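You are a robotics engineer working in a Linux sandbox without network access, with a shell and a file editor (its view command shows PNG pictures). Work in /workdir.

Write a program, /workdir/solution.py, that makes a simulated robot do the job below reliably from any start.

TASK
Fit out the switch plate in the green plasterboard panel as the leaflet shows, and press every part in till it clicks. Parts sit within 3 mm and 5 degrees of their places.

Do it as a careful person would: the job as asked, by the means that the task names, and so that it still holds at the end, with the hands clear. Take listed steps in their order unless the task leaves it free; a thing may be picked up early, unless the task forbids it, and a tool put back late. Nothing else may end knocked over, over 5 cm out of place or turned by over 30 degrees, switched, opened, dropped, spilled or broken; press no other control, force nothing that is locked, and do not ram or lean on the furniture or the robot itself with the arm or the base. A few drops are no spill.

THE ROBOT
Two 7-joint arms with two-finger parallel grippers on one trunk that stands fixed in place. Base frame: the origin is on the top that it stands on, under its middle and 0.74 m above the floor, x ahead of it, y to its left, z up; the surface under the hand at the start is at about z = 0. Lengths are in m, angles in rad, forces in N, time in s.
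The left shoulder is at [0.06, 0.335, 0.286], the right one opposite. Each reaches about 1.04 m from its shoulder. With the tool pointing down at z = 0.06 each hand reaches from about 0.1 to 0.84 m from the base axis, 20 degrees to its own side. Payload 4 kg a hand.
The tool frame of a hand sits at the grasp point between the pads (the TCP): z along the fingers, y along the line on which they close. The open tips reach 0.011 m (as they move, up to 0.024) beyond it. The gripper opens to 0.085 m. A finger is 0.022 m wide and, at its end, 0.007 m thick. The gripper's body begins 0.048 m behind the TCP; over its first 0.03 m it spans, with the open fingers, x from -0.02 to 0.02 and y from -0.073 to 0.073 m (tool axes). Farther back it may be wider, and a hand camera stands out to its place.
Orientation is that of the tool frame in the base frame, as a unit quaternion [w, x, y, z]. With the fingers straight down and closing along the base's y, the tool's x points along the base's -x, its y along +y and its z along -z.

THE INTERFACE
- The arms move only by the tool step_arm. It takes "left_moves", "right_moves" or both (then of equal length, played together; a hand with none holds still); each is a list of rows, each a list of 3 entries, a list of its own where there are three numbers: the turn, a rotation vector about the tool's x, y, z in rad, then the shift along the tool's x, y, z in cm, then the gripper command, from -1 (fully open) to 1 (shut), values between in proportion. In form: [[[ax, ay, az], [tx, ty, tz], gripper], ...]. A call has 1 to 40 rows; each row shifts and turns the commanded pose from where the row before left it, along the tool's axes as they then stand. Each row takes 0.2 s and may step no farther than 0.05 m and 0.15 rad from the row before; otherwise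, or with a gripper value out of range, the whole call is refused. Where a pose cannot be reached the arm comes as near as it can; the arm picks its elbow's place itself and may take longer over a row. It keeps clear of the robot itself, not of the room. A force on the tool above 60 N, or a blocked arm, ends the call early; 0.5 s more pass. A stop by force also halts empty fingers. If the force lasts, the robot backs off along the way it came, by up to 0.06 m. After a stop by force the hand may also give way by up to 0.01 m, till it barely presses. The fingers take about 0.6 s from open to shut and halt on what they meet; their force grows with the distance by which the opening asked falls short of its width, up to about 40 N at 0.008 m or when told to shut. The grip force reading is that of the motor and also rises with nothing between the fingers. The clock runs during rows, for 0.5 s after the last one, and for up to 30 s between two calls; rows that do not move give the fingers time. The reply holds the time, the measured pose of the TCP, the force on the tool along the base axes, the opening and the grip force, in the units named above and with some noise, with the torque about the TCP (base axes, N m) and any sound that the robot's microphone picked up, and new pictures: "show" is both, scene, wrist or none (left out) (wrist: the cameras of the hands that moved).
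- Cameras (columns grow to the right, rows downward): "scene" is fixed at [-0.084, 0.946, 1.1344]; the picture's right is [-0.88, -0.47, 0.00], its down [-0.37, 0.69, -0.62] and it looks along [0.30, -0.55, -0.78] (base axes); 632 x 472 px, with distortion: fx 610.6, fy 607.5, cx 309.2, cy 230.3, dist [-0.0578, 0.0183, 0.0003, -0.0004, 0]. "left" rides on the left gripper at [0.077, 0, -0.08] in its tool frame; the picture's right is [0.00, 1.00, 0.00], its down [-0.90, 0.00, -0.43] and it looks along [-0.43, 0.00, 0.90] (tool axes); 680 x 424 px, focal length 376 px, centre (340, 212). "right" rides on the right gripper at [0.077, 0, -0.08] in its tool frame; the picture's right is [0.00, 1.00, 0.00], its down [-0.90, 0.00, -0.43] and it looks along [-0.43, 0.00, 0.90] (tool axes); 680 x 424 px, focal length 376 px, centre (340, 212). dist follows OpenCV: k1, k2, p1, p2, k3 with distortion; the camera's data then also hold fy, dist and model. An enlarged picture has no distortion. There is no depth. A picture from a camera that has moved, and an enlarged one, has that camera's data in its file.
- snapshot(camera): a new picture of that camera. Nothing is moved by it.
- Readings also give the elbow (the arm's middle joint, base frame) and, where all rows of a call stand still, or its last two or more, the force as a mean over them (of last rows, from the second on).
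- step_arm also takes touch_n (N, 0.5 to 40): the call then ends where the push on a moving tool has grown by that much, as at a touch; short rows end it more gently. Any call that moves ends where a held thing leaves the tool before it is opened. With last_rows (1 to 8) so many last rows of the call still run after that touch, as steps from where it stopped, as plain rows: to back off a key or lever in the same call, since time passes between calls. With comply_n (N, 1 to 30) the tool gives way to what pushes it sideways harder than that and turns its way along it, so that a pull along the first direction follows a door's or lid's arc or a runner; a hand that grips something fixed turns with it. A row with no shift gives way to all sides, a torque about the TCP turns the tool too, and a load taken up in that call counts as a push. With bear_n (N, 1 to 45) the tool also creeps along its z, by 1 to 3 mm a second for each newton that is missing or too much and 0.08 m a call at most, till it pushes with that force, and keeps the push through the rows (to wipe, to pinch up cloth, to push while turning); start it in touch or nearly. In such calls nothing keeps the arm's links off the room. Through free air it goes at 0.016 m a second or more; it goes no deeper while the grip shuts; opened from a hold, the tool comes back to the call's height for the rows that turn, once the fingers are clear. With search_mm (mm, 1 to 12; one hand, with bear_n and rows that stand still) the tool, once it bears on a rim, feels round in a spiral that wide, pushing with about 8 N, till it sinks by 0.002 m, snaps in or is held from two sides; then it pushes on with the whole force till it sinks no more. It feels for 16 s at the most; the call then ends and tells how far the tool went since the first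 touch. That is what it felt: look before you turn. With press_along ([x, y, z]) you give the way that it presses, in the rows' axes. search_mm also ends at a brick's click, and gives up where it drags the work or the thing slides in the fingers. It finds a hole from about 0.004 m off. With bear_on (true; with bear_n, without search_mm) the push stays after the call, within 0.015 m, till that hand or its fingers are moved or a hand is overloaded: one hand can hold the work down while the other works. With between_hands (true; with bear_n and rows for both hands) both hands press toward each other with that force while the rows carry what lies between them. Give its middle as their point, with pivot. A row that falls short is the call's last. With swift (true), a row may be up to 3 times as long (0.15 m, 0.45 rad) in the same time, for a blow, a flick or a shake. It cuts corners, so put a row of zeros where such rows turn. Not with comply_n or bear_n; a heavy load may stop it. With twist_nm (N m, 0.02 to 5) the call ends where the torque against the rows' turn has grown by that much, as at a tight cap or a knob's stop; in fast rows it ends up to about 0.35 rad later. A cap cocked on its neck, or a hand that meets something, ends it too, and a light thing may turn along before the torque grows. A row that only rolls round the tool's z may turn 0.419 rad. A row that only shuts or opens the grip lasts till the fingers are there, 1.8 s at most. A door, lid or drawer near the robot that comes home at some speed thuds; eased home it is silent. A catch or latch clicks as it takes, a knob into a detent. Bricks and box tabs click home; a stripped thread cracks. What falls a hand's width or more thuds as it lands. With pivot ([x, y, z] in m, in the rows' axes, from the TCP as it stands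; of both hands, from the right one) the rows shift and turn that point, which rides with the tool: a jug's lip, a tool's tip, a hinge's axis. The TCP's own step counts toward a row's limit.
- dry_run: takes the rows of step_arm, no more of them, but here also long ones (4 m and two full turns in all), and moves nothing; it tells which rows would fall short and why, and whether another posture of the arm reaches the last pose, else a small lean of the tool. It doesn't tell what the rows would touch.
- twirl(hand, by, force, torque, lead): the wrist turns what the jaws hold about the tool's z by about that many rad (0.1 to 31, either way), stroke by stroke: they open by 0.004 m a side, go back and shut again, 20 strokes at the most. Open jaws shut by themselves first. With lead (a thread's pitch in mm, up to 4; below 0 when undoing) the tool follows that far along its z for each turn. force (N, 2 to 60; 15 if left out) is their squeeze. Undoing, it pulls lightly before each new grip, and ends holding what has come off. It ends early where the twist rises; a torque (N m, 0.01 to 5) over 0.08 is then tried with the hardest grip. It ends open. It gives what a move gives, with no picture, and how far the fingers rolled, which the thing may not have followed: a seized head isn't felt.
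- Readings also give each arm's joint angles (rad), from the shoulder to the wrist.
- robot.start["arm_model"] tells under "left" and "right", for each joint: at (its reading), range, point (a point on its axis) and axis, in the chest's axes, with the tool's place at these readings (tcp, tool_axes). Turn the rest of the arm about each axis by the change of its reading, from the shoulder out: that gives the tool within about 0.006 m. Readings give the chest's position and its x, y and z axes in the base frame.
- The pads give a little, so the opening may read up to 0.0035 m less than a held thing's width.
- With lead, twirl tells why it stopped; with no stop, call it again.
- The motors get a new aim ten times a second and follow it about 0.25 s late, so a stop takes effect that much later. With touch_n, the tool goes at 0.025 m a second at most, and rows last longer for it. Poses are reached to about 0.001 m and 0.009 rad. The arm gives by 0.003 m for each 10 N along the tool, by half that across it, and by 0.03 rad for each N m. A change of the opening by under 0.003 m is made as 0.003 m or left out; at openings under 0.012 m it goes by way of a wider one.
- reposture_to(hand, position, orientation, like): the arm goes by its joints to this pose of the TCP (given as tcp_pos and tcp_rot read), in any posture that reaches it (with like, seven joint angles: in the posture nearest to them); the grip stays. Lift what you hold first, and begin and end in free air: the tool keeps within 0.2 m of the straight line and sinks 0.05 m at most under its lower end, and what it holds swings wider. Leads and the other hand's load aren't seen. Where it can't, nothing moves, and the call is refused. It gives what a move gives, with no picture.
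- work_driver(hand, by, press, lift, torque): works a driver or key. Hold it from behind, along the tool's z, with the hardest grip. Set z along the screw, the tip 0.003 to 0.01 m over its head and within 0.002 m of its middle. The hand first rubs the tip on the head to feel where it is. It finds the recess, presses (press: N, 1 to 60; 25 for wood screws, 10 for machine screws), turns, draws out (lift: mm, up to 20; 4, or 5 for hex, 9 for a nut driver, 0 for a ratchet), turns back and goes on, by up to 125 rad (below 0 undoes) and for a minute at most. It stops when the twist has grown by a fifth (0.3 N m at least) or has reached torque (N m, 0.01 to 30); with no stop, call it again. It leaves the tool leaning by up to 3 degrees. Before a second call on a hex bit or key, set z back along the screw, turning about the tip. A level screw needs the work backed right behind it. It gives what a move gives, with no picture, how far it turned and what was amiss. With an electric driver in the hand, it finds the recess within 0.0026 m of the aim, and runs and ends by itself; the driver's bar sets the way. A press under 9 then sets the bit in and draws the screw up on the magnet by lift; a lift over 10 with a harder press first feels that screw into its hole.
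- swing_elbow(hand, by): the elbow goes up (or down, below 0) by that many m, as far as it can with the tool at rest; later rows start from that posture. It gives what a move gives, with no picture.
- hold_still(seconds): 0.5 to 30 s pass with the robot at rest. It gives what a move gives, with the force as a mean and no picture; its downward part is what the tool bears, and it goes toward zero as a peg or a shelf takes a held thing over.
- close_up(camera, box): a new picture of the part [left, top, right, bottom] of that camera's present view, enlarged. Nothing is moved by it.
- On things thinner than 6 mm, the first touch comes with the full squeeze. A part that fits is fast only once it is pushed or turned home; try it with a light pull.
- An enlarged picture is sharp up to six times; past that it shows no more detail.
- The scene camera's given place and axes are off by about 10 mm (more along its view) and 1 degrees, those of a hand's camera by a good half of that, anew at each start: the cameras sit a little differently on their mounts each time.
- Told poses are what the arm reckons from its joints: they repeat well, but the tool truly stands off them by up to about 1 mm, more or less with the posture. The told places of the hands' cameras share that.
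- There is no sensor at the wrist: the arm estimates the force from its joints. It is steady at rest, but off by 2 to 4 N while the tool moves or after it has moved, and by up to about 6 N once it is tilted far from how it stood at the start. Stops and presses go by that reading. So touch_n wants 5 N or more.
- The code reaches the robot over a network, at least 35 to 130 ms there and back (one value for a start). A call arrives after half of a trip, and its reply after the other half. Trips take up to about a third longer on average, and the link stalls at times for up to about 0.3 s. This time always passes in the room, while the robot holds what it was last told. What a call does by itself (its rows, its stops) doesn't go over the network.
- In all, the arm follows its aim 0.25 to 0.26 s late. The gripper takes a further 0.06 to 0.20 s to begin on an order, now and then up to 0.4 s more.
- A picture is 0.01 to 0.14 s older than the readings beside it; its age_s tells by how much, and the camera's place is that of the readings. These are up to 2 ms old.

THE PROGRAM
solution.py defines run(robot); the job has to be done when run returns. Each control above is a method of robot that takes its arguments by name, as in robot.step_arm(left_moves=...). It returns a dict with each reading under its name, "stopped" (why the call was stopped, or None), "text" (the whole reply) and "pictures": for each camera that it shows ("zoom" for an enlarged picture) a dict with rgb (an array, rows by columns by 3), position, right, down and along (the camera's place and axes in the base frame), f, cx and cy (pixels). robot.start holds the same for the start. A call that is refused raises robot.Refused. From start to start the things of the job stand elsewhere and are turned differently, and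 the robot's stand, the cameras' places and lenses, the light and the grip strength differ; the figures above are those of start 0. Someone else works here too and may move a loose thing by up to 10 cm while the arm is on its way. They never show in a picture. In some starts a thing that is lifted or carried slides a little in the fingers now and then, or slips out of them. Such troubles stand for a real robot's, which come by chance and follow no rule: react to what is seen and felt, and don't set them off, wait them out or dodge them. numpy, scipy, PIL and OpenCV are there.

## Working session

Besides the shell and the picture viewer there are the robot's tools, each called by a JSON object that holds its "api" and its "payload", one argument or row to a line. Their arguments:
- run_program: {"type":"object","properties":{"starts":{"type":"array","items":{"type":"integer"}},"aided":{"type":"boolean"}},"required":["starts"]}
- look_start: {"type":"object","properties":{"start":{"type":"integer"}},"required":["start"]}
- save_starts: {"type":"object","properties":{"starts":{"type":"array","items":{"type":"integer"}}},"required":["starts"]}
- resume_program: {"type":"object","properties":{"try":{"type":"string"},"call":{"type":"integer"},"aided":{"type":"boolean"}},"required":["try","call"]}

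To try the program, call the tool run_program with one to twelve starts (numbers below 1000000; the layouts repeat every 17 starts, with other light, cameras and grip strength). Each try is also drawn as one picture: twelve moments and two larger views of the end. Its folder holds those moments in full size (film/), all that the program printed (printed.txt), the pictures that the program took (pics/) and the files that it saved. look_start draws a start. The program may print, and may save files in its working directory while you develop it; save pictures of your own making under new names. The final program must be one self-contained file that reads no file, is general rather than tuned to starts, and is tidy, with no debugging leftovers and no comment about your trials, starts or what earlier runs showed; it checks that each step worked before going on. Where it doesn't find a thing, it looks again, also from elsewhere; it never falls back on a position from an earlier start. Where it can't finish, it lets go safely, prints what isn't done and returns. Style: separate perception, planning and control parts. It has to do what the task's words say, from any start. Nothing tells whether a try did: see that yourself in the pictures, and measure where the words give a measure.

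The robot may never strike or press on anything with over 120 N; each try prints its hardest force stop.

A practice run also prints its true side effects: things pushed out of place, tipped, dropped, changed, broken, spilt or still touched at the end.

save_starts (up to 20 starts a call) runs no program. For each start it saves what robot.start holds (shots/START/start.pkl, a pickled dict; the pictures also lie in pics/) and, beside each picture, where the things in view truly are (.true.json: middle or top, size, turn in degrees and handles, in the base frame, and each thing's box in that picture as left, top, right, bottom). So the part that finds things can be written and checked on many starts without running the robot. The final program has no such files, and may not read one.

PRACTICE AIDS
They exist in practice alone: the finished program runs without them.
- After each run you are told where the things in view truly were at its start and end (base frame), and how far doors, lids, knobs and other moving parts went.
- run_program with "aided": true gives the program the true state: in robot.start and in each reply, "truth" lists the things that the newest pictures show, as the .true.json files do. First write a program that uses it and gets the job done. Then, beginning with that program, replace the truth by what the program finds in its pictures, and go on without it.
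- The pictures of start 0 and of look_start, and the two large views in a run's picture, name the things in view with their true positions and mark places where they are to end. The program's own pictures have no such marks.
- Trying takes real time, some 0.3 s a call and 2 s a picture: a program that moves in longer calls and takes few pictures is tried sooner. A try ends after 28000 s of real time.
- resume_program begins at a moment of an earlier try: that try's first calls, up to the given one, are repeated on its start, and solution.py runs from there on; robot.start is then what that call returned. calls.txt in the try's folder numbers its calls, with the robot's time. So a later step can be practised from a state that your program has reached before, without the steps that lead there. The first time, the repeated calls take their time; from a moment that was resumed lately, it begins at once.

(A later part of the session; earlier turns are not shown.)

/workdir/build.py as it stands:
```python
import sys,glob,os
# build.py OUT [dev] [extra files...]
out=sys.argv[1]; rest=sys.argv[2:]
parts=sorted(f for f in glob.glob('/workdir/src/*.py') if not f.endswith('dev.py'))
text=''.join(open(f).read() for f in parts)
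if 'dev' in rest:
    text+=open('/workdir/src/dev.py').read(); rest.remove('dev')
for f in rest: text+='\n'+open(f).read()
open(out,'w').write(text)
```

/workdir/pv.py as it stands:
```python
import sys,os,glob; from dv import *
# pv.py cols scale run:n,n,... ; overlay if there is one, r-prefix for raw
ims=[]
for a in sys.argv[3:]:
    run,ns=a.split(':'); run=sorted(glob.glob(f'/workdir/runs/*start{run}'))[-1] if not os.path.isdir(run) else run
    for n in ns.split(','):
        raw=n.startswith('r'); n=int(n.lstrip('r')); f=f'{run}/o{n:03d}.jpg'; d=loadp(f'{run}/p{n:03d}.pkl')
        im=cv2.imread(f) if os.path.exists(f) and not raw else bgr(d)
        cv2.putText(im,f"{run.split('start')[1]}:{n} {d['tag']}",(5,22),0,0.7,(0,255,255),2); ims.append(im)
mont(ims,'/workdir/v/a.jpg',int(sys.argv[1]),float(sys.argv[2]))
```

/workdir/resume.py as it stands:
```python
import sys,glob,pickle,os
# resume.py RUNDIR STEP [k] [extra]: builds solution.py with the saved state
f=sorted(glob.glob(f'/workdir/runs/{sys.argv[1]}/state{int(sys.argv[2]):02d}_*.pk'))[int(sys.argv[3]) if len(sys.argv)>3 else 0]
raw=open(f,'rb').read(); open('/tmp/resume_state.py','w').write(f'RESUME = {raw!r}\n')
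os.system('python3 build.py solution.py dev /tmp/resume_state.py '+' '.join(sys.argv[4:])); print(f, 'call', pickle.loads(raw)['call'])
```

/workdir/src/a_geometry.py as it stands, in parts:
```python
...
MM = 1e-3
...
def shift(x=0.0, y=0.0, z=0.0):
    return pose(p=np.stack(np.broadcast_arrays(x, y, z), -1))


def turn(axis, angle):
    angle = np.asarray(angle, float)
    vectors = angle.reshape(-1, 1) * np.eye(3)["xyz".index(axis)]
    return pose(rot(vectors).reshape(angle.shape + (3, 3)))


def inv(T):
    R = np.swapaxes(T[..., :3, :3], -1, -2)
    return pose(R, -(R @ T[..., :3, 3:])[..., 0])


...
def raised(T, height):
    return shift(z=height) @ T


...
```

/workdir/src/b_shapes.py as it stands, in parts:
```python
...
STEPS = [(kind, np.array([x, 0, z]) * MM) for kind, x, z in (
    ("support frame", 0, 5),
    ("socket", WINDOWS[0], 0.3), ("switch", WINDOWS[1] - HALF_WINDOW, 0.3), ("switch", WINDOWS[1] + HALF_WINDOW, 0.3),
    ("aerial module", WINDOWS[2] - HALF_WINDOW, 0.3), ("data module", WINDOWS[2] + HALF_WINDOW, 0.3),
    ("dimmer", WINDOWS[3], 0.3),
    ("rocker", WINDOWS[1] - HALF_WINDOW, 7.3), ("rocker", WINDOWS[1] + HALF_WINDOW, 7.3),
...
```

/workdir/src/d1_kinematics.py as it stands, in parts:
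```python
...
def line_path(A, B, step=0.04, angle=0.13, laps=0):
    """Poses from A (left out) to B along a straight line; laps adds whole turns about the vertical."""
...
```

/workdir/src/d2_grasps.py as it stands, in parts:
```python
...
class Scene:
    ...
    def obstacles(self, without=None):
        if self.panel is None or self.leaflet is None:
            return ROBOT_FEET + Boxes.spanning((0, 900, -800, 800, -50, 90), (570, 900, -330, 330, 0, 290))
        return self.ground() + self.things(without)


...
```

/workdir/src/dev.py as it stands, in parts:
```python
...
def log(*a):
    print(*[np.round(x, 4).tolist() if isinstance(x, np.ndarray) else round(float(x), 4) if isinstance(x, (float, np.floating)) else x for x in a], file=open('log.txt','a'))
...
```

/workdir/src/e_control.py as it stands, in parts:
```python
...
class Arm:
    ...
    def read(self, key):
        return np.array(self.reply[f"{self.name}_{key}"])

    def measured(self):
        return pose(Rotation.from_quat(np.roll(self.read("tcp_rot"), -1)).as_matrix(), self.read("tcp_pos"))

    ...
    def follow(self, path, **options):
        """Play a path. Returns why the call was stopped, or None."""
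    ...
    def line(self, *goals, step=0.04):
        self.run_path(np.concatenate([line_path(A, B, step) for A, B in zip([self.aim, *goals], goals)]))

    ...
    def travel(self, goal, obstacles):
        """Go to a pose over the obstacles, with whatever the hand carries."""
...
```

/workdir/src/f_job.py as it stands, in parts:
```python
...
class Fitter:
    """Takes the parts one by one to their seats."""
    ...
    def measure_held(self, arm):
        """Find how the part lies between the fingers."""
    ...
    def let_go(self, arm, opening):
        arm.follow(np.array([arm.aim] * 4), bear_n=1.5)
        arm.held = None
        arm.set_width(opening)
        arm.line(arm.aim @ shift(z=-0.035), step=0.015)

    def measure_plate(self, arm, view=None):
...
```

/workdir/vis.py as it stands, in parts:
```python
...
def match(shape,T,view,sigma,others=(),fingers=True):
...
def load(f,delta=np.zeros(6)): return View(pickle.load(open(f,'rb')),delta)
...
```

```bash
cd /workdir; sed -n '/STEP 2 /,$p' runs/015_start34/log.txt | grep -v "^measured\|^hover\|at grasp\|^plate\|^held\|above\|gripped\|    call" | cut -c1-110 | awk '/STEP 3 /{s=1} /STEP 4 /{s=0} /STEP 8 /{s=1} /STEP 9 /{s=0} !s'
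```

```text
==== STEP 2 switch 334.5
plan left moves 2.2888 p[550. 445.  34.] yaw -75.0 z[0. 0.]+1.00
  set down stopped in row 11 (left hand): the force [0.5866, 0.274, -1.5509] [1.7, 0.8, 1.3]
plan left seats 2.497 p[343.1  -9.4  59.9] yaw -14.8 z[ 0. -0.]+1.00
  touch [-0.25, 0.07, 17.29] [1.3, -1.9, -3.3] []
  bear 8 [-0.61, 0.38, 12.39] [0.0, -0.2, 7.7] []
  eased [-0.53, 0.23, 12.39] [2.1, -3.2, 0.3] []
  press touch 12.76 [-1.0, 1.1, 0.9] []
  press 4 12.76 [1.3, 1.9, 3.7] []
  press 15 11.26 [0.3, 2.5, 14.5] []
  press 28 -0.24 [0.3, 6.2, 29.4] ['snap']
  press 42 -0.34 [-1.1, 9.3, 42.2] ['snap']
  press 4 -0.24 [1.5, 0.4, 3.9] ['snap']
CHECK switch 80 0.8542 p[-0.2  0.3 -0. ] yaw -0.1 z[ 1.2 -0. ]+1.00
==== STEP 4 aerial module 518.4
plan left moves 2.3279 p[535. 415.  34.] yaw 90.0 z[0. 0.]+1.00
  set down stopped in row 10 (left hand): the force [0.1738, -0.0899, -0.9703] [0.7, 0.2, 2.6]
plan left seats 2.4997 p[274.3   8.9  60.1] yaw -14.9 z[-0. -0.]+1.00
  touch [-0.89, -0.25, 17.14] [0.4, 0.0, -5.8] []
  bear 8 [-1.07, 0.2, 12.54] [1.1, 0.0, 6.8] []
  eased [-1.07, 0.04, 12.54] [2.4, -2.3, 3.3] []
  press touch 12.49 [0.0, 1.0, 1.1] []
  press 4 12.19 [0.0, 2.1, 3.3] []
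  press 15 11.29 [-0.3, 4.5, 15.0] []
  press 28 -0.51 [-0.3, 3.6, 27.3] ['snap']
  press 42 -0.31 [-2.0, 9.1, 42.6] ['snap']
  press 4 -0.01 [-0.7, 0.7, 5.0] ['snap']
CHECK aerial module 108 0.7742 p[-0.1  0.4  0.2] yaw 0.0 z[ 1.  -0.2]+1.00
==== STEP 5 data module 616.0
plan left moves 1.284 p[506.2 275.7  20. ] yaw -75.0 z[ 14.8 -55.3]+0.00
SETBACK the data module is no longer where it was [(631.7, ['snap'], 0.0543, 'p[478.7 251.8  75.2] yaw -17.9 z
frame front frame 0.6711 p[ 418.7 -332.5   21.5] yaw 0.0 z[ 0.2 -0.7]+1.00
spot [0.4176, 0.3027, 0.014] 123 0.8065 (198, 'data module', 'p[421.5 300.2  19.9] yaw -23.7 z[ 54.9 -16.1]+0.
surveyed; missing [] unknown []
==== STEP 5 data module 682.0
plan left moves 2.3145 p[505. 280.  34.] yaw -120.0 z[0. 0.]+1.00
  set down stopped in row 11 (left hand): the force [0.5097, 0.0746, -1.627] [1.4, -0.7, 3.3]
plan left seats 2.8046 p[252.9  15.   60.3] yaw -14.9 z[0. 0.]+1.00
  touch [-0.1, 0.53, 16.33] [-0.2, -0.7, -2.2] []
  bear 8 [-0.14, 0.66, 14.03] [-2.0, 1.7, 8.0] []
  eased [-0.12, 0.57, 14.03] [-0.9, 0.2, 0.8] []
  press touch 15.88 [-0.9, 0.1, -0.9] []
  press 4 14.48 [-1.0, -1.5, 3.8] []
  press 15 12.08 [-0.8, 1.2, 14.3] []
  press 28 1.88 [-2.9, 2.2, 17.9] []
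  press 42 -0.72 [-5.2, 6.6, 41.5] ['snap']
  press 4 -0.32 [-0.4, 3.0, 3.8] ['snap']
CHECK data module 137 0.8343 p[-0.  -0.1 -0.5] yaw 0.3 z[ 0.5 -0.4]+1.00
==== STEP 6 dimmer 769.8
plan left seats 3.1276 p[195.   30.2  60. ] yaw -14.8 z[ 0. -0.]+1.00
  touch [-0.47, -0.04, 2.78] [0.1, 0.8, 1.8] []
  bear 8 [-0.51, -0.01, 2.58] [-0.4, 2.1, 7.3] []
  eased [-0.47, -0.04, 2.98] [0.8, 0.4, 0.6] []
  press touch 1.51 [1.4, 0.1, 2.5] []
  press 4 1.51 [1.2, 0.0, 5.2] []
  press 15 1.21 [2.0, 1.4, 15.0] []
  press 28 0.11 [0.3, 5.1, 28.8] ['snap']
  press 42 0.01 [1.5, 5.9, 41.5] ['snap']
  press 4 0.21 [0.2, 0.0, 2.2] ['snap']
CHECK dimmer 147 0.8157 p[-0.3 -0.1 -0.3] yaw 0.0 z[0.5 0.3]+1.00
==== STEP 7 rocker 829.9
plan left seats 1.3597 p[343.2  -8.6  66.6] yaw -14.9 z[ 0. -0.]+1.00
  touch [-0.8, 0.2, 0.48] [0.6, 0.9, 2.4] []
  bear 10 [-0.81, 0.25, 0.38] [0.2, 1.4, 10.1] []
  bear 25 [-0.73, 0.33, 0.08] [-2.0, 5.1, 25.4] []
  bear 42 [-1.43, 0.22, -0.82] [-4.6, 9.8, 42.3] []
  eased [-1.09, 0.13, -0.42] [0.9, 1.0, 1.7] []
  press touch -1.08 [0.7, 0.4, 1.6] []
  press 4 -1.18 [0.8, 0.7, 4.1] []
  press 15 -1.28 [-1.2, 3.4, 15.1] []
  press 28 -1.48 [-2.2, 5.1, 27.5] []
  press 42 -1.78 [-4.4, 8.4, 42.2] []
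  press 4 -1.28 [1.6, -0.7, 4.0] []
CHECK rocker 157 0.8145 p[0.4 0.3 0.5] yaw -0.5 z[-1.1  0.3]+1.00
==== STEP 9 round-hole cover 959.8
plan right seats 1.7817 p[274.3   8.6  66.8] yaw 165.2 z[-0. -0.]+1.00
  touch [0.01, 0.18, 2.39] [-0.4, -0.2, -0.7] []
  bear 10 [0.24, -0.09, -0.92] [-1.5, -0.3, 9.6] ['snap']
  bear 25 [0.3, -0.17, -1.02] [-5.6, -4.7, 25.2] ['snap']
  bear 42 [0.2, -0.14, -1.11] [-7.8, -8.4, 40.9] ['snap']
  eased [0.3, -0.17, -1.12] [0.0, 0.7, 0.8] ['snap']
  press touch 0.1 [-1.5, 0.3, 2.3] []
  press 4 -0.0 [-1.7, 0.0, 4.1] []
  press 15 -0.1 [-3.2, -2.6, 15.2] []
  press 28 -0.3 [-2.9, -8.6, 27.3] []
  press 42 -0.4 [-4.9, -11.0, 42.2] []
  press 4 -0.1 [0.5, -2.0, 3.4] []
CHECK round-hole cover 177 0.8646 p[-0.1 -0.1 -0.3] yaw -0.4 z[1.4 0.6]+1.00
==== STEP 10 square-hole cover 970.6
plan right seats 2.1082 p[252.4  15.2  67.2] yaw -14.9 z[-0. -0.]+1.00
  touch [0.16, -0.16, 4.32] [-1.9, 0.1, 0.2] []
  bear 10 [-0.27, -0.11, 1.62] [-1.6, -2.4, 9.7] []
  bear 25 [-0.49, -0.1, 0.42] [-2.7, -6.5, 24.2] ['snap']
  bear 42 [-0.65, 0.21, -1.97] [-4.4, -12.1, 43.1] ['snap']
  eased [-0.63, 0.29, -1.99] [0.2, -2.4, 2.4] ['snap']
  press touch 0.39 [-2.1, 0.6, 0.8] []
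  press 4 0.39 [-2.3, 0.2, 3.0] []
  press 15 0.19 [-3.8, -2.4, 14.4] []
  press 28 0.09 [-5.4, -5.4, 27.7] []
  press 42 -0.01 [-5.7, -10.6, 41.1] []
  press 4 0.39 [-1.9, -0.9, 4.1] []
CHECK square-hole cover 187 0.9281 p[ 0.  -0.  -0.1] yaw 0.1 z[0.6 0.1]+1.00
==== STEP 11 dimmer cover 970.6
plan right seats 1.1673 p[194.9  30.6  66.8] yaw 165.1 z[-0. -0.]+1.00
  touch [-0.29, -0.34, 1.6] [-1.7, 0.1, 0.9] []
  bear 10 [-0.23, -0.73, 1.41] [-1.5, -2.2, 9.2] []
  bear 25 [-0.5, 0.04, 0.21] [-1.3, -6.1, 24.7] ['snap']
  bear 42 [-0.67, -0.48, -3.1] [-2.3, -9.5, 41.9] ['snap']
  eased [-0.67, -0.46, -3.1] [2.0, 1.6, 0.9] ['snap']
  press touch 0.29 [-0.8, -0.2, 1.7] []
  press 4 0.19 [-0.9, -0.6, 4.0] []
  press 15 0.19 [-1.4, -3.0, 14.0] []
  press 28 -0.01 [-2.0, -6.1, 28.3] []
  press 42 -0.01 [-1.4, -10.8, 42.2] []
  press 4 0.19 [-1.0, 0.2, 3.6] []
CHECK dimmer cover 197 0.9412 p[-0.1 -0.1  0.1] yaw 0.3 z[0.1 0.4]+1.00
==== STEP 12 front frame 970.6
plan right seats 1.1615 p[297.6   3.3  72.7] yaw -14.9 z[-0. -0.]+1.00
  touch [-0.25, -0.37, 4.1] [0.5, 0.4, -2.2] []
  bear 10 [-0.44, -1.1, 0.58] [-2.8, -1.2, 9.0] []
  bear 25 [-0.73, -0.9, -1.2] [-3.3, -4.3, 22.8] ['snap']
  bear 42 [-0.7, -0.96, -1.71] [-3.7, -10.0, 40.4] ['snap']
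  eased [-0.73, -0.87, -1.61] [1.0, 0.9, 5.3] ['snap']
  press touch -0.02 [-1.3, -0.1, 0.6] []
  press 4 -0.02 [-2.0, -1.0, 4.8] []
  press 15 -0.12 [-3.3, -3.2, 13.7] []
  press 28 -0.12 [-5.4, -6.4, 26.9] []
  press 42 -0.22 [-9.0, -10.6, 42.7] []
  press 4 -0.02 [-1.4, -0.5, 2.9] []
CHECK front frame 206 0.6234 p[-0.1 -0.8 -0.8] yaw -0.0 z[ 0.  -0.7]+1.00
==== STEP 13 dust stopper 970.6
plan right seats 1.2677 p[400.2 -24.6  61.3] yaw -135.1 z[-0. -0.]+1.00
  touch [-0.14, 0.24, 1.57] [0.5, -0.2, 0.2] []
  bear 10 [-0.48, -0.05, 1.27] [-1.1, -2.2, 9.7] []
  bear 25 [-0.4, 0.14, 0.37] [-4.7, -6.9, 26.0] ['snap']
  bear 42 [-1.46, -1.61, -6.33] [-7.1, -8.4, 40.4] ['snap']
  eased [-1.58, -1.54, -6.33] [0.8, 1.4, 2.6] ['snap']
  press touch -0.01 [-1.5, -1.5, 1.0] []
  press 4 -0.01 [-1.7, -1.7, 3.2] []
  press 15 -0.11 [-4.1, -4.0, 14.8] []
  press 28 -0.21 [-7.2, -7.2, 27.2] []
  press 42 -0.31 [-9.6, -9.8, 42.7] []
  press 4 -0.01 [-2.7, -1.3, 5.4] []
CHECK dust stopper 216 0.7234 p[ 0.1 -1.1  0.8] yaw 19.9 z[-0.   2.9]+1.00
==== STEP 14 knob 970.6
plan right seats 0.9158 p[194.3  30.5  76.6] yaw 75.1 z[ 0. -0.]+1.00
  touch [-0.91, -1.14, 3.28] [0.9, 1.0, -0.3] []
  bear 10 [-0.81, -1.22, 3.08] [0.4, 1.2, 10.3] []
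  bear 25 [-0.63, -1.26, 1.08] [-1.4, -2.3, 26.0] ['snap']
  bear 42 [-0.76, -1.67, -0.43] [-0.8, -8.6, 42.8] ['snap']
  eased [-0.79, -1.69, -0.43] [0.1, 1.4, 1.9] ['snap']
  press touch 1.45 [1.0, 1.6, -0.1] []
  press 4 1.35 [1.6, -0.6, 4.3] []
  press 15 1.15 [-0.9, -3.0, 16.6] []
  press 28 1.15 [-1.6, -5.4, 26.1] []
  press 42 1.05 [-2.8, -9.4, 42.7] []
  press 4 1.25 [0.2, 0.2, 4.9] []
CHECK knob 226 0.6334 p[-0.9 -0.8  0.8] yaw 18.5 z[4.6 4.3]+0.99
END 15
cpu 100.926 calls 923 pictures 227
```

```bash
cd /workdir && for s in 34 35 36 38 39 41; do echo "--- $s"; grep "SETBACK\|GIVE\|^cpu\|surveyed\|reposture\|Trace" runs/015_start$s/log.txt | cut -c1-260; done; tail -12 runs/015_start38/log.txt | cut -c1-200
```

```text
--- 34
surveyed; missing [] unknown []
SETBACK the data module is no longer where it was [(631.7, ['snap'], 0.0543, 'p[478.7 251.8  75.2] yaw -17.9 z[-5.7  2. ]-0.99'), (216.7, [], 0.0853, 'p[ 300.4 -580.   269.8] yaw -46.1 z[-0.  -0.1]-1.00')]
surveyed; missing [] unknown []
cpu 100.926 calls 923 pictures 227
--- 35
surveyed; missing [] unknown []
SETBACK the switch left the fingers [(507.9, ['snap'], 0.0, 'p[574.8 426.3  51.8] yaw 74.9 z[11.3 42.4]-0.64'), (344.9, ['snap'], 0.0853, 'p[ 300.1 -579.7  269.8] yaw -46.1 z[ 0.1 -0.2]-1.00')]
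surveyed; missing [] unknown []
SETBACK the switch left the fingers [(573.4, ['snap'], 0.0124, 'p[394.8 187.1 117.8] yaw 37.1 z[0.1 0.3]-1.00'), (531.4, ['snap'], 0.0853, 'p[ 299.5 -580.1  269.8] yaw -45.5 z[ 0.1 -0.2]-1.00')]
surveyed; missing [] unknown []
  reposture left True [1.192, 1.019, -0.757, 1.71, 1.492, 1.237, 0.695]
SETBACK the square-hole cover left the fingers [(1123.1, [], 0.0848, 'p[299.9 580.  269.5] yaw 45.6 z[-0.2  0.2]-1.00'), (1226.8, [], 0.0, 'p[ 463.3 -393.9   75.2] yaw 50.9 z[-0.4 -0.2]-1.00')]
surveyed; missing [] unknown []
cpu 128.7714 calls 1128 pictures 272
--- 36
surveyed; missing [] unknown []
cpu 103.0777 calls 916 pictures 220
--- 38
surveyed; missing ['square-hole cover'] unknown []
  reposture right True [1.141, 1.311, -0.494, 0.511, 0.969, 1.405, 1.457]
SETBACK the right hand did not arrive (it fell short) [(326.3, ['snap'], 0.0853, 'p[299.6 579.6 270.5] yaw 45.7 z[-0.2  0.1]-1.00'), (347.6, [], 0.0448, 'p[426.7 310.7 221. ] yaw 167.4 z[25.9 -4.8]-0.89')]
cpu 43.7844 calls 248 pictures 69
--- 39
surveyed; missing [] unknown []
SETBACK the switch is no longer where it was [(316.8, ['snap'], 0.0544, 'p[386.3 235.8  75.8] yaw -64.7 z[-3.2  6.4]-0.99'), (197.9, [], 0.0851, 'p[ 299.6 -579.7  270.1] yaw -46.1 z[0.  0.1]-1.00')]
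surveyed; missing [] unknown []
cpu 108.2888 calls 959 pictures 234
--- 41
surveyed; missing [] unknown []
SETBACK the switch is no longer where it was [(458.1, ['snap'], 0.0548, 'p[441.7 328.5  72.2] yaw -3.9 z[-25.3   2.2]-0.90'), (210.6, [], 0.0852, 'p[ 299.9 -580.   270.5] yaw -46.0 z[-0.2  0.1]-1.00')]
surveyed; missing [] unknown []
cpu 103.9109 calls 937 pictures 230
  bear 42 [-0.93, 0.05, -2.13] [-3.4, -1.4, 42.1] ['snap']
  eased [-0.9, 0.0, -2.12] [4.8, -1.9, 1.5] ['snap']
CHECK socket 65 0.8841 p[-0.2  0.3 -0.1] yaw 0.0 z[ 0.5 -0.1]+1.00
==== STEP 2 switch 319.2
measured switch 67 0.7962 p[435.5 310.9  20.2] yaw 156.6 z[-55.9  12.2]+0.05 (np.float64(0.0010629608931006227), np.float64(0.027473684013150524))
plan right moves 4.9113 p[475.  -5.  25.] yaw -60.0 z[0. 0.]+1.00
hover 69 0.8337 [0.4419, 0.4284, -0.0377] lean 27.3013 w 0.0446 0.005
  at grasp [-0.2091, -0.8004, 0.4376]
  gripped 0.0448 [-0.6, 1.0, 0.3]
  reposture right True [1.141, 1.311, -0.494, 0.511, 0.969, 1.405, 1.457]
SETBACK the right hand did not arrive (it fell short) [(326.3, ['snap'], 0.0853, 'p[299.6 579.6 270.5] yaw 45.7 z[-0.2  0.1]-1.00'), (347.6, [], 0.0448, 'p[426.7 310.7 221. ] yaw 167.4 z[25.9 -4.8]-0.
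cpu 43.7844 calls 248 pictures 69
```

View /workdir/runs/015_start34/film.png

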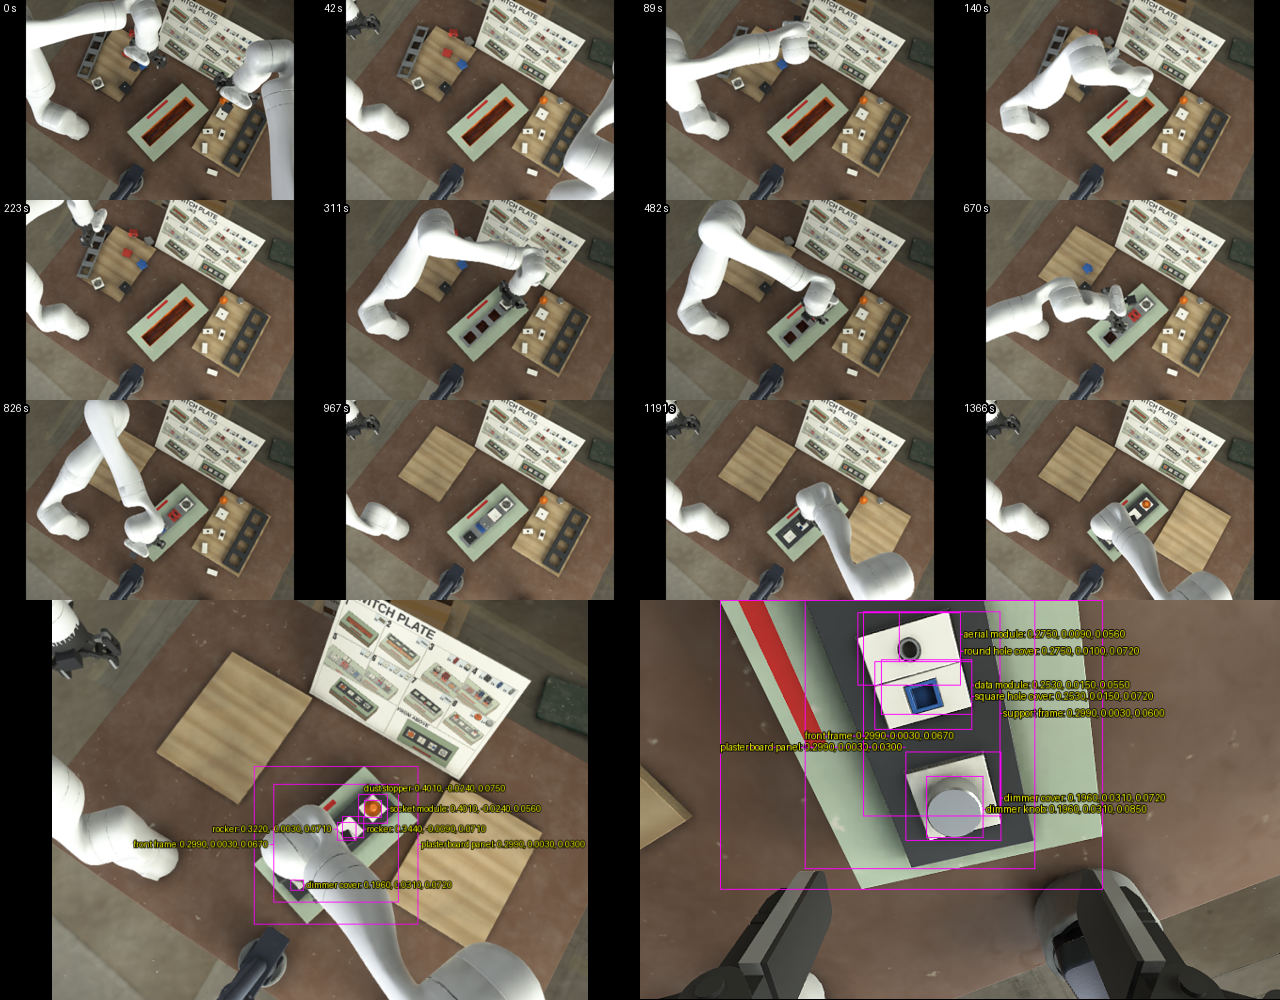

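```bash
cd /workdir && cat > /tmp/tab.py <<'EOF'
import sys,re,glob
rows={}
for run in sys.argv[1:]:
    step=None
    for l in open(f'/workdir/runs/{run}/log.txt'):
        m=re.match(r'==== STEP (\d+) (.*) [\d.]+$',l)
        if m: step=(int(m[1]),m[2]); rows.setdefault(step,{})[run]=''; continue
        m=re.match(r'  (bear|press) (\d+) (.*)',l)
        if m and 'snap' in l and m[1][0] not in rows[step][run]: rows[step][run]+=m[1][0]+m[2]
        m=re.match(r'  press 4 (\S+)',l)
        if m: last=m[1]
        if l.startswith('CHECK'): rows[step][run]=f"{rows[step][run] or '--'} {last}"
for s in sorted(rows): print(f'{s[0]:2d} {s[1]:18s}',' | '.join(f'{rows[s].get(r,""):12s}' for r in sys.argv[1:]))
EOF
python3 /tmp/tab.py 015_start34 015_start35 015_start36 015_start39 015_start41; for s in 34 35; do sed -n '/STEP 7 /,/STEP 9 /p' runs/015_start$s/log.txt | grep "touch\|bear\|call\|CHECK" | cut -c1-150; done
```

```text
 0 support frame      b42 0.14     | b42 0.44     | b42 0.22     | b42 0.7      | b25 -0.04   
 1 socket             b42 0.14     | b25 0.44     | b42 0.22     | b25 0.7      | b25 -0.04   
 2 switch             p28 -0.24    | p28 -0.16    | p28 -0.05    | p28 0.15     | p42 -0.25   
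 3 switch             p28 -0.33    | p42 -0.16    | p28 -0.23    | p42 -0.24    | p42 -0.29   
 4 aerial module      p28 -0.01    | p28 -0.25    | p28 0.08     | p28 -0.38    | p28 -0.09   
 5 data module        p42 -0.32    | p42 -0.3     | p28 0.67     | p28 -0.31    | p28 -0.02   
 6 dimmer             p28 0.21     | p28 0.04     | p42 0.29     | p42 0.06     | p28 0.31    
 7 rocker             -- -1.28     | -- -1.15     | -- -1.02     | -- -0.76     | -- -0.9     
 8 rocker             -- -1.24     | -- -1.24     | -- 8.11      | -- -1.64     | -- -0.99    
 9 round-hole cover   b10 -0.1     | b25 -0.14    | b25 0.58     | b25 0.05     | b10 0.16    
10 square-hole cover  b25 0.39     | b25 -0.4     | b25 0.2      | b25p15 0.1   | b42 -0.43   
11 dimmer cover       b25 0.19     | b25 -0.08    | b25 0.21     | b42 0.15     | b25 0.05    
12 front frame        b25 -0.02    | b25p28 0.29  | p42 1.05     | b42p42 0.55  | b25 1.32    
13 dust stopper       b25 -0.01    | b25 -0.19    | b42 0.63     | b25 0.52     | b25 0.4     
14 knob               b25 1.25     | b25 0.81     | b25 1.66     | p42 1.19     | p42 1.24    
    call 595 step_arm 860.5 stopped in row 12 (left hand): the force on the tool changed by as muc 
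  touch [-0.8, 0.2, 0.48] [0.6, 0.9, 2.4] []
  bear 10 [-0.81, 0.25, 0.38] [0.2, 1.4, 10.1] []
  bear 25 [-0.73, 0.33, 0.08] [-2.0, 5.1, 25.4] []
  bear 42 [-1.43, 0.22, -0.82] [-4.6, 9.8, 42.3] []
    call 605 step_arm 878.7 stopped in row 19 (left hand): the force on the tool changed by as muc 
  press touch -1.08 [0.7, 0.4, 1.6] []
CHECK rocker 157 0.8145 p[0.4 0.3 0.5] yaw -0.5 z[-1.1  0.3]+1.00
    call 638 step_arm 922.1 stopped in row 13 (left hand): the force on the tool changed by as muc 
  touch [-0.87, -0.11, 0.58] [2.4, 0.2, 2.0] []
  bear 10 [-0.85, -0.01, 0.48] [0.9, 2.2, 10.8] []
  bear 25 [-0.95, 0.04, 0.21] [-0.4, 4.1, 25.7] []
  bear 42 [-1.04, 0.03, -0.58] [-3.0, 7.6, 41.3] []
    call 648 step_arm 941.7 stopped in row 19 (left hand): the force on the tool changed by as muc 
  press touch -1.04 [-0.8, -0.1, 0.8] []
CHECK rocker 167 0.7966 p[-0.3  0.  -0.1] yaw 0.1 z[-0.5  0. ]+1.00
  touch [-0.51, -0.3, -0.08] [-0.3, -1.0, 6.7] []
  bear 10 [-0.56, -0.3, -0.28] [-2.1, -0.2, 9.4] []
  bear 25 [-0.68, -0.32, -0.48] [-4.1, 2.7, 24.8] []
  bear 42 [-0.34, -0.54, -2.28] [-6.0, 6.9, 41.0] []
    call 734 step_arm 1027.7 stopped in row 19 (left hand): the force on the tool changed by as muc 
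  press touch -1.05 [0.8, -0.3, 2.4] []
CHECK rocker 183 0.896 p[ 0.3 -0.7  0.5] yaw 0.6 z[0.2 0.2]+1.00
    call 768 step_arm 1080.8 stopped in row 12 (left hand): the force on the tool changed by as muc 
  touch [-0.2, 0.22, 0.23] [0.7, -0.5, 2.7] []
  bear 10 [-0.15, -0.03, 0.03] [0.0, 1.4, 9.6] []
  bear 25 [-0.18, -0.18, -0.46] [-3.1, 4.3, 24.3] []
  bear 42 [-0.03, -0.2, -0.66] [-5.3, 8.3, 42.9] []
    call 778 step_arm 1098.8 stopped in row 19 (left hand): the force on the tool changed by as muc 
  press touch -1.24 [1.3, -0.8, 3.6] []
CHECK rocker 193 0.8693 p[ 0.1  0.2 -0.2] yaw 1.0 z[-0.8  0. ]+1.00
```

```bash
cd /workdir && ls v | head -50; ls -d runs/*/ | tr '\n' ' '; python3 pv.py 3 0.7 34:r150,r151,r152,r156,r157,r167
```

```text
a.jpg
b.jpg
covs.jpg
leaf.jpg
leaf.png
left.jpg
m0.jpg
m12.jpg
m15.jpg
m3.jpg
m6.jpg
m9.jpg
mods.jpg
right.jpg
sc.jpg
runs/002_start1/ runs/003_start3/ runs/004_start3/ runs/005_start3/ runs/006_start3/ runs/007_start3/ runs/008_start3/ runs/009_start3/ runs/010_start3/ runs/011_start0/ runs/011_start1/ runs/011_start2/ runs/012_start17/ runs/012_start18/ runs/012_start19/ runs/012_start20/ runs/012_start21/ runs/012_start22/ runs/012_start23/ runs/012_start24/ runs/012_start25/ runs/012_start26/ runs/012_start27/ runs/012_start28/ runs/013_start29/ runs/013_start30/ runs/013_start31/ runs/013_start32/ runs/013_start33/ runs/014_start17/ runs/014_start18/ runs/014_start19/ runs/014_start21/ runs/014_start27/ runs/014_start33/ runs/015_start34/ runs/015_start35/ runs/015_start36/ runs/015_start38/ runs/015_start39/ runs/015_start41/ 
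```

View /workdir/v/a.jpg

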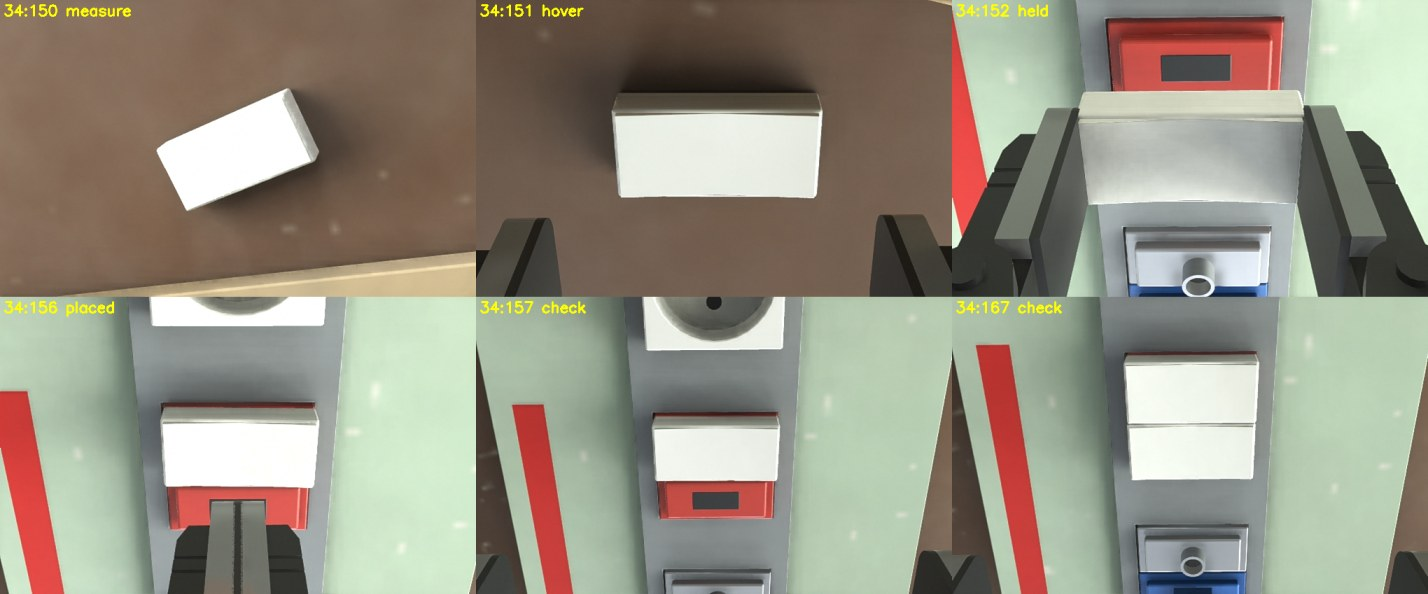

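View /workdir/v/leaf.jpg

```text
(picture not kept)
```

```bash
cd /workdir && python3 - <<'EOF'
import json,glob
for f in sorted(glob.glob('shots/0/pics/*scene*.true.json'))[:1]:
    d=json.load(open(f))
    for t in (d if isinstance(d,list) else d.get('things',d)):
        if any(k in str(t) for k in ('rocker','round hole','switch mod','knob')): print(t)
EOF
ls runs/015_start34 | grep -v "^p[0-9]\|^o[0-9]\|^state"; cat runs/015_start34/printed.txt
```

```text
{'name': 'switch module', 'centre': [0.589, 0.386, 0.017], 'size': [0.022, 0.045, 0.036], 'yaw': 9.0, 'tilt': 72, 'foot_top_z': [-0.002, 0.037], 'box': [139, 250, 159, 273]}
{'name': 'switch module', 'centre': [0.481, 0.348, 0.02], 'size': [0.022, 0.045, 0.036], 'yaw': -168.0, 'tilt': 86, 'foot_top_z': [0.007, 0.032], 'box': [188, 256, 210, 279]}
{'name': 'rocker', 'centre': [0.217, -0.276, 0.005], 'size': [0.022, 0.045, 0.009], 'yaw': 13.0, 'tilt': 0, 'foot_top_z': [0.0, 0.009], 'box': [409, 134, 420, 150]}
{'name': 'round hole cover', 'centre': [0.361, -0.169, 0.014], 'size': [0.022, 0.045, 0.009], 'yaw': -145.0, 'tilt': 0, 'foot_top_z': [0.009, 0.018]}
{'name': 'dimmer knob', 'centre': [0.565, -0.225, 0.017], 'size': [0.03, 0.03, 0.016], 'yaw': -114.0, 'tilt': 0, 'foot_top_z': [0.009, 0.025], 'box': [285, 104, 296, 115]}
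calls.txt
film
film.png
log.txt
pics
printed.txt
solution.py
```

```bash
cd /workdir && sed -n '/STEP 8 /,/STEP 9 /p' runs/015_start36/log.txt | cut -c1-130 | grep -v "bear 25\|press 15\|press 28"; cat > /tmp/exp1.py <<'EOF'
def insert(self, arm, plan):
    scene, held = self.scene, arm.held
    arm.travel(raised(plan.goal, 0.035) @ inv(held.pose), scene.obstacles())
    spin0 = inv(scene.seat()) @ plan.goal
    for slot, flip in ((0, 0), (1, 0), (0, 1), (1, 1)):
        seat = lambda: scene.panel @ shift(*STEPS[7 + slot][1])
        spin = spin0 @ turn('z', np.pi * flip)
        arm.travel(raised(seat() @ spin, 0.03) @ inv(held.pose), scene.obstacles())
        self.measure_held(arm); self.measure_plate(arm)
        arm.line(raised(seat() @ spin, 0.012) @ inv(held.pose))
        self.measure_held(arm); self.measure_plate(arm)
        tool = seat() @ spin @ inv(held.pose)
        where = lambda: (np.round((inv(seat()) @ arm.measured() @ held.pose)[:3, 3] / MM, 2), np.round(arm.read("ft_force"), 1), arm.sounds)
        arm.sounds = []
        log('TRY', slot, flip)
        for h in (6, 4, 3, 2, 1.5, 1, 0.5, 0, -1, -2):
            arm.follow(np.array([raised(tool, h * MM)] * 4)); arm.aim = raised(tool, h * MM)
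            log('  down', h, *where())
        arm.follow(np.array([arm.aim] * 12), bear_n=30)
        log('  bear', *where())
        arm.follow(np.array([arm.aim] * 8), bear_n=1.5)
        base = arm.aim
        for h in (1, 2, 3):
            arm.follow(np.array([raised(base, h * MM)] * 4)); arm.aim = raised(base, h * MM)
            log('  pull', h, *where())
        if arm.read("ft_force")[2] < -6:
            log('LATCHED'); arm.follow(np.array([base] * 4)); self.let_go(arm, 0.052); break
        arm.line(raised(tool, 0.03), step=0.01)
    raise SystemExit
Fitter.insert = insert
EOF
python3 resume.py 015_start34 7 0 /tmp/exp1.py; grep -n "^57[0-9] " runs/015_start34/calls.txt | head -12; grep "STEP 7" runs/015_start34/log.txt
```

```text
==== STEP 8 rocker 903.7
measured rocker 152 0.746 p[ 342.7 -140.4    8.8] yaw 118.8 z[-1.  20.9]+0.93 (np.float64(0.0009902271479087113), np.float64(0.054
plan right seats 1.9152 p[351.4  91.4  66.9] yaw 4.5 z[-0. -0.]+1.00
hover 154 0.8716 [-0.0198, 0.3586, -0.2013] lean 21.3887 w 0.0446 0.005
  at grasp [0.8784, 0.5528, -0.0482]
  gripped 0.0449 [-1.0, 1.7, 4.7]
held 155 0.6532 turn [-0.9, 1.0, 1.2] shift [0.45, -0.82, -1.41]
plate 156 0.708 [-0.87, 0.01, -0.19] -0.2757
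held 157 0.5682 turn [-0.3, 1.4, -0.3] shift [-0.75, 0.09, 1.09]
plate 158 0.7237 [0.13, 0.05, -0.14] -0.0266
  above [-0.57, -0.32, 16.14] [0.4, 0.1, 1.1] []
    call 635 step_arm 946.1 stopped in row 4 (right hand): the force on the tool changed by as muc 
  touch [-0.82, -0.42, 10.77] [0.1, -0.5, 1.7] []
  bear 10 [-1.11, -0.94, 10.47] [0.5, -1.4, 10.0] []
  bear 42 [-1.35, -1.68, 2.98] [-4.6, -7.5, 41.3] []
  eased [-1.15, 0.01, 3.44] [-0.4, 1.2, 1.5] []
    call 645 step_arm 962.5 stopped in row 9 (right hand): the force on the tool changed by as muc 
  press touch 8.51 [-1.0, -0.4, 2.2] []
  press 4 8.41 [-1.2, -0.4, 4.1] []
  press 42 6.91 [-5.7, -9.6, 42.2] []
  press 4 8.11 [-1.0, 1.4, 4.5] []
CHECK rocker 160 0.4853 p[ 0.5 -0.7  2.7] yaw -1.3 z[5.  3.3]+0.99
==== STEP 9 round-hole cover 912.0
/workdir/runs/015_start34/state07_0574.pk call 574
570:570 826.5 s step_arm
571:571 826.6 s close_up
572:572 826.7 s dry_run
573:573 829.9 s step_arm
574:574 830.0 s close_up
575:575 831.3 s dry_run
576:576 833.9 s step_arm
577:577 834.0 s close_up
578:578 834.1 s dry_run
579:579 838.3 s step_arm
==== STEP 7 rocker 829.9
```

{"api": "resume_program", "payload": {
  "try": "015_start34",
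  "call": 574
}}

```text
start 34: the program ran to its end; ended at 918 s after 64 calls; force stops 0; side effects: switch rocker is still touched; switch support does not stay where it was left; switch data does not stay where it was left; switch aerial does not stay where it was left; switch dimmer does not stay where it was left; picture: runs/016_start34/film.png
truly, at the start (base frame, m): plasterboard panel middle [0.299, 0.003, 0.03], turned 165.0 degrees; support frame middle [0.402, 0.496, 0.013], turned 16.0 degrees; socket module middle [0.277, 0.37, 0.03], turned 149.0 degrees; switch module middle [0.589, 0.386, 0.017], turned 9.0 degrees; rocker middle [0.289, -0.194, 0.014], turned -63.0 degrees; switch module middle [0.481, 0.348, 0.02], turned -168.0 degrees; rocker middle [0.217, -0.276, 0.005], turned 13.0 degrees; aerial module middle [0.59, 0.297, 0.017], turned -14.0 degrees; data module middle [0.471, 0.254, 0.02], turned 162.0 degrees; dimmer module middle [0.328, 0.253, 0.034], turned -100.0 degrees; round hole cover middle [0.361, -0.169, 0.014], turned -145.0 degrees; square hole cover middle [0.382, -0.23, 0.014], turned 101.0 degrees; dimmer cover middle [0.465, -0.185, 0.014], turned -90.0 degrees; front frame middle [0.42, -0.333, 0.016], turned 0.0 degrees; dimmer knob middle [0.565, -0.225, 0.017], turned -114.0 degrees; dust stopper middle [0.525, -0.159, 0.023], turned -167.0 degrees
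truly, at the end (base frame, m): plasterboard panel middle [0.363, -0.013, 0.057], turned -15.0 degrees; support frame middle [0.365, -0.014, 0.087], turned -15.0 degrees; socket module middle [0.262, 0.014, 0.091], turned -15.0 degrees; switch module middle [0.319, -0.001, 0.084], turned 165.0 degrees; rocker middle [0.289, -0.194, 0.014], turned -63.0 degrees; switch module middle [0.341, -0.007, 0.082], turned 165.0 degrees; rocker middle [0.342, -0.008, 0.101], turned 166.0 degrees; aerial module middle [0.388, -0.02, 0.082], turned -15.0 degrees; data module middle [0.409, -0.025, 0.079], turned 165.0 degrees; dimmer module middle [0.467, -0.041, 0.079], turned -15.0 degrees; round hole cover middle [0.361, -0.169, 0.014], turned -145.0 degrees; square hole cover middle [0.382, -0.23, 0.014], turned 101.0 degrees; dimmer cover middle [0.465, -0.185, 0.014], turned -90.0 degrees; front frame middle [0.42, -0.333, 0.016], turned 0.0 degrees; dimmer knob middle [0.565, -0.225, 0.017], turned -114.0 degrees; dust stopper middle [0.525, -0.159, 0.023], turned -167.0 degrees
```

```bash
cd /workdir; cut -c1-140 runs/016_start34/log.txt | head -50
```

```text
==== STEP 7 rocker 830.0
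measured rocker 1 0.8752 p[ 2.160e+02 -2.763e+02  2.000e-01] yaw 13.3 z[ 0.3 -0.3]+1.00 (np.float64(0.0008179814717424374), np.float64(0.017
plan left seats 1.3607 p[343.2  -8.6  66.6] yaw -14.9 z[ 0. -0.]+1.00
hover 3 0.9344 [-0.1053, 0.1047, -0.0213] lean 0.4313 w 0.0446 0.005
  at grasp [-0.0439, -0.551, -0.4426]
  gripped 0.0448 [-1.5, 0.2, -0.5]
held 4 0.8338 turn [0.8, 0.5, 0.1] shift [0.81, -0.05, 0.3]
plate 5 0.7835 [0.01, 1.07, 0.18] 0.1434
held 6 0.815 turn [-0.3, -1.3, -0.2] shift [-0.28, 0.11, 0.25]
plate 7 0.7854 [-0.2, 0.1, 0.29] -0.0615
TRY 0 0
  down 6 [-0.5, 0.18, 6.36] [0.2, 1.0, 1.1] []
  down 4 [-0.57, 0.06, 4.36] [0.6, 2.5, 1.6] []
  down 3 [-0.52, 0.28, 3.16] [0.3, 1.6, 2.4] []
  down 2 [-0.62, 0.25, 2.26] [0.3, 1.1, 2.0] []
  down 1.5 [-0.43, 0.3, 1.16] [-0.2, 1.2, 2.5] []
  down 1 [-0.43, 0.3, 1.26] [-0.4, 1.5, 2.6] []
  down 0.5 [-0.54, 0.32, 0.66] [0.1, 1.7, 3.4] []
  down 0 [-0.52, 0.22, 0.66] [0.0, 1.4, 3.6] []
  down -1 [-0.9, 0.29, 0.37] [-0.3, 1.9, 6.8] []
  down -2 [-0.9, 0.29, 0.37] [-0.3, 1.8, 6.5] []
  bear [-0.96, 0.28, -0.23] [-3.8, 6.9, 29.6] []
  pull 1 [-0.74, 0.32, 1.76] [0.3, 0.9, 1.0] []
  pull 2 [-0.77, -0.36, 3.06] [0.4, 0.6, 1.1] []
  pull 3 [-0.64, -0.07, 3.96] [0.4, 0.8, 0.4] []
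held 8 0.7897 turn [0.5, 0.7, 0.2] shift [0.11, 0.0, -0.31]
plate 9 0.788 [0.4, -0.24, -0.02] 0.0373
held 10 0.8523 turn [0.2, -1.3, 0.2] shift [-0.33, -0.01, 0.3]
plate 11 0.7913 [-0.31, 0.01, 0.16] 0.0457
TRY 1 0
  down 6 [0.76, -0.33, 6.25] [0.3, 0.2, 0.4] []
  down 4 [0.05, 0.0, 3.85] [0.6, 0.3, 1.6] []
  down 3 [-0.31, -0.03, 3.45] [1.0, 0.5, 3.2] []
  down 2 [-0.4, -0.06, 3.35] [0.6, 0.7, 4.2] []
  down 1.5 [-0.7, -0.08, 1.45] [1.4, 0.0, 1.8] []
  down 1 [-0.69, -0.13, 1.45] [1.5, 0.1, 1.9] []
  down 0.5 [-0.65, -0.07, 1.45] [2.5, -0.1, 3.5] []
  down 0 [-0.65, -0.07, 1.45] [2.6, 0.0, 3.3] []
  down -1 [-0.67, -0.02, 1.35] [2.4, 0.3, 5.5] []
  down -2 [-0.68, 0.03, 1.35] [0.9, 0.1, 7.7] []
    call 629 step_arm 903.3  snap
  bear [-1.03, 0.09, -0.05] [-2.0, 6.6, 29.1] ['snap']
  pull 1 [-1.02, 0.03, -0.06] [3.4, -1.4, -0.3] ['snap']
  pull 2 [-1.02, 0.03, -0.06] [3.8, -1.9, -2.7] ['snap']
  pull 3 [-0.4, -0.17, 0.04] [3.2, -2.4, -4.9] ['snap']
held 12 0.8379 turn [-0.9, 1.7, -0.1] shift [-0.17, -0.02, 0.73]
plate 13 0.1838 [1.0, 0.23, 1.21] 0.8468
SETBACK the panel is no longer where it was [(917.4, ['snap'], 0.0443, 'p[343.7 -10.1 122.2] yaw 165.7 z[-1.2  1.6]-1.00'), (830.0, [], 0.08
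cpu 3.453 calls 638 pictures 13
```

```bash
cd /workdir && cat > /tmp/exp1.py <<'EOF'
_used = []
def insert(self, arm, plan):
    scene, held = self.scene, arm.held
    arm.travel(raised(plan.goal, 0.035) @ inv(held.pose), scene.obstacles())
    spin = inv(scene.seat()) @ plan.goal
    scene.steps_done = 7
    for slot in (0, 1):
        if slot in _used: continue
        seat = lambda: scene.panel @ shift(*STEPS[7 + slot][1])
        arm.travel(raised(seat() @ spin, 0.035) @ inv(held.pose), scene.obstacles())
        self.measure_held(arm); self.measure_plate(arm)
        arm.line(raised(seat() @ spin, 0.02) @ inv(held.pose))
        self.measure_held(arm); self.measure_plate(arm)
        tool = seat() @ spin @ inv(held.pose)
        where = lambda: (np.round((inv(seat()) @ arm.measured() @ held.pose)[:3, 3] / MM, 2), np.round(arm.read("ft_force"), 1), arm.sounds)
        arm.sounds = []
        log('TRY', slot)
        arm.follow(np.concatenate([line_path(arm.aim, raised(tool, 0.008), 0.005), line_path(raised(tool, 0.008), raised(tool, -0.002), MM)]), touch_n=6)
        log("  touch", *where())
        for f in (5, 30):
            arm.follow(np.array([arm.aim] * 12), bear_n=f)
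            log('  bear', f, *where())
        if arm.sounds:
            log('LATCHED'); self.let_go(arm, 0.052); _used.append(slot); break
        arm.line(raised(tool, 0.03), step=0.01)
    else: raise SystemExit
    if len(_used) == 2: raise SystemExit
Fitter.insert = insert
Fitter.check = lambda self, arm: None
EOF
python3 resume.py 015_start36 7 0 /tmp/exp1.py
```

```text
/workdir/runs/015_start36/state07_0568.pk call 568
```

{"api": "resume_program", "payload": {
  "try": "015_start36",
  "call": 568
}}

```text
start 36: the program ran to its end; ended at 874 s after 25 calls; force stops 0; side effects: switch rocker is still touched; picture: runs/017_start36/film.png
truly, at the start (base frame, m): plasterboard panel middle [0.328, 0.09, 0.03], turned -176.0 degrees; support frame middle [0.405, 0.457, 0.015], turned 2.0 degrees; socket module middle [0.565, 0.379, 0.03], turned -6.0 degrees; switch module middle [0.254, 0.265, 0.019], turned -88.0 degrees; rocker middle [0.343, -0.139, 0.011], turned 119.0 degrees; switch module middle [0.38, 0.369, 0.02], turned -120.0 degrees; rocker middle [0.183, -0.265, 0.005], turned 47.0 degrees; aerial module middle [0.272, 0.367, 0.02], turned -36.0 degrees; data module middle [0.375, 0.246, 0.017], turned -78.0 degrees; dimmer module middle [0.529, 0.238, 0.029], turned 16.0 degrees; round hole cover middle [0.522, -0.161, 0.014], turned 125.0 degrees; square hole cover middle [0.498, -0.237, 0.014], turned -116.0 degrees; dimmer cover middle [0.575, -0.262, 0.014], turned 41.0 degrees; front frame middle [0.375, -0.394, 0.015], turned 29.0 degrees; dimmer knob middle [0.462, -0.164, 0.017], turned 37.0 degrees; cover board middle [0.42, -0.265, 0.005], turned -90.0 degrees
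truly, at the end (base frame, m): plasterboard panel middle [0.328, 0.09, 0.03], turned -176.0 degrees; support frame middle [0.328, 0.09, 0.06], turned -176.0 degrees; socket module middle [0.434, 0.098, 0.056], turned 4.0 degrees; switch module middle [0.352, 0.092, 0.053], turned -176.0 degrees; rocker middle [0.343, -0.139, 0.011], turned 119.0 degrees; switch module middle [0.375, 0.094, 0.053], turned 4.0 degrees; rocker middle [0.373, 0.093, 0.089], turned 4.0 degrees; aerial module middle [0.304, 0.087, 0.056], turned 4.0 degrees; data module middle [0.281, 0.087, 0.055], turned -176.0 degrees; square hole cover middle [0.498, -0.237, 0.014], turned -116.0 degrees; front frame middle [0.375, -0.394, 0.015], turned 29.0 degrees; dimmer knob middle [0.462, -0.164, 0.017], turned 37.0 degrees; dust stopper middle [0.307, -0.227, 0.023], turned -103.0 degrees; module board middle [0.408, 0.377, 0.005], turned -88.0 degrees; switch plate leaflet middle [0.685, 0.05, 0.133], turned -90.0 degrees; cover board middle [0.42, -0.265, 0.005], turned -90.0 degrees
```

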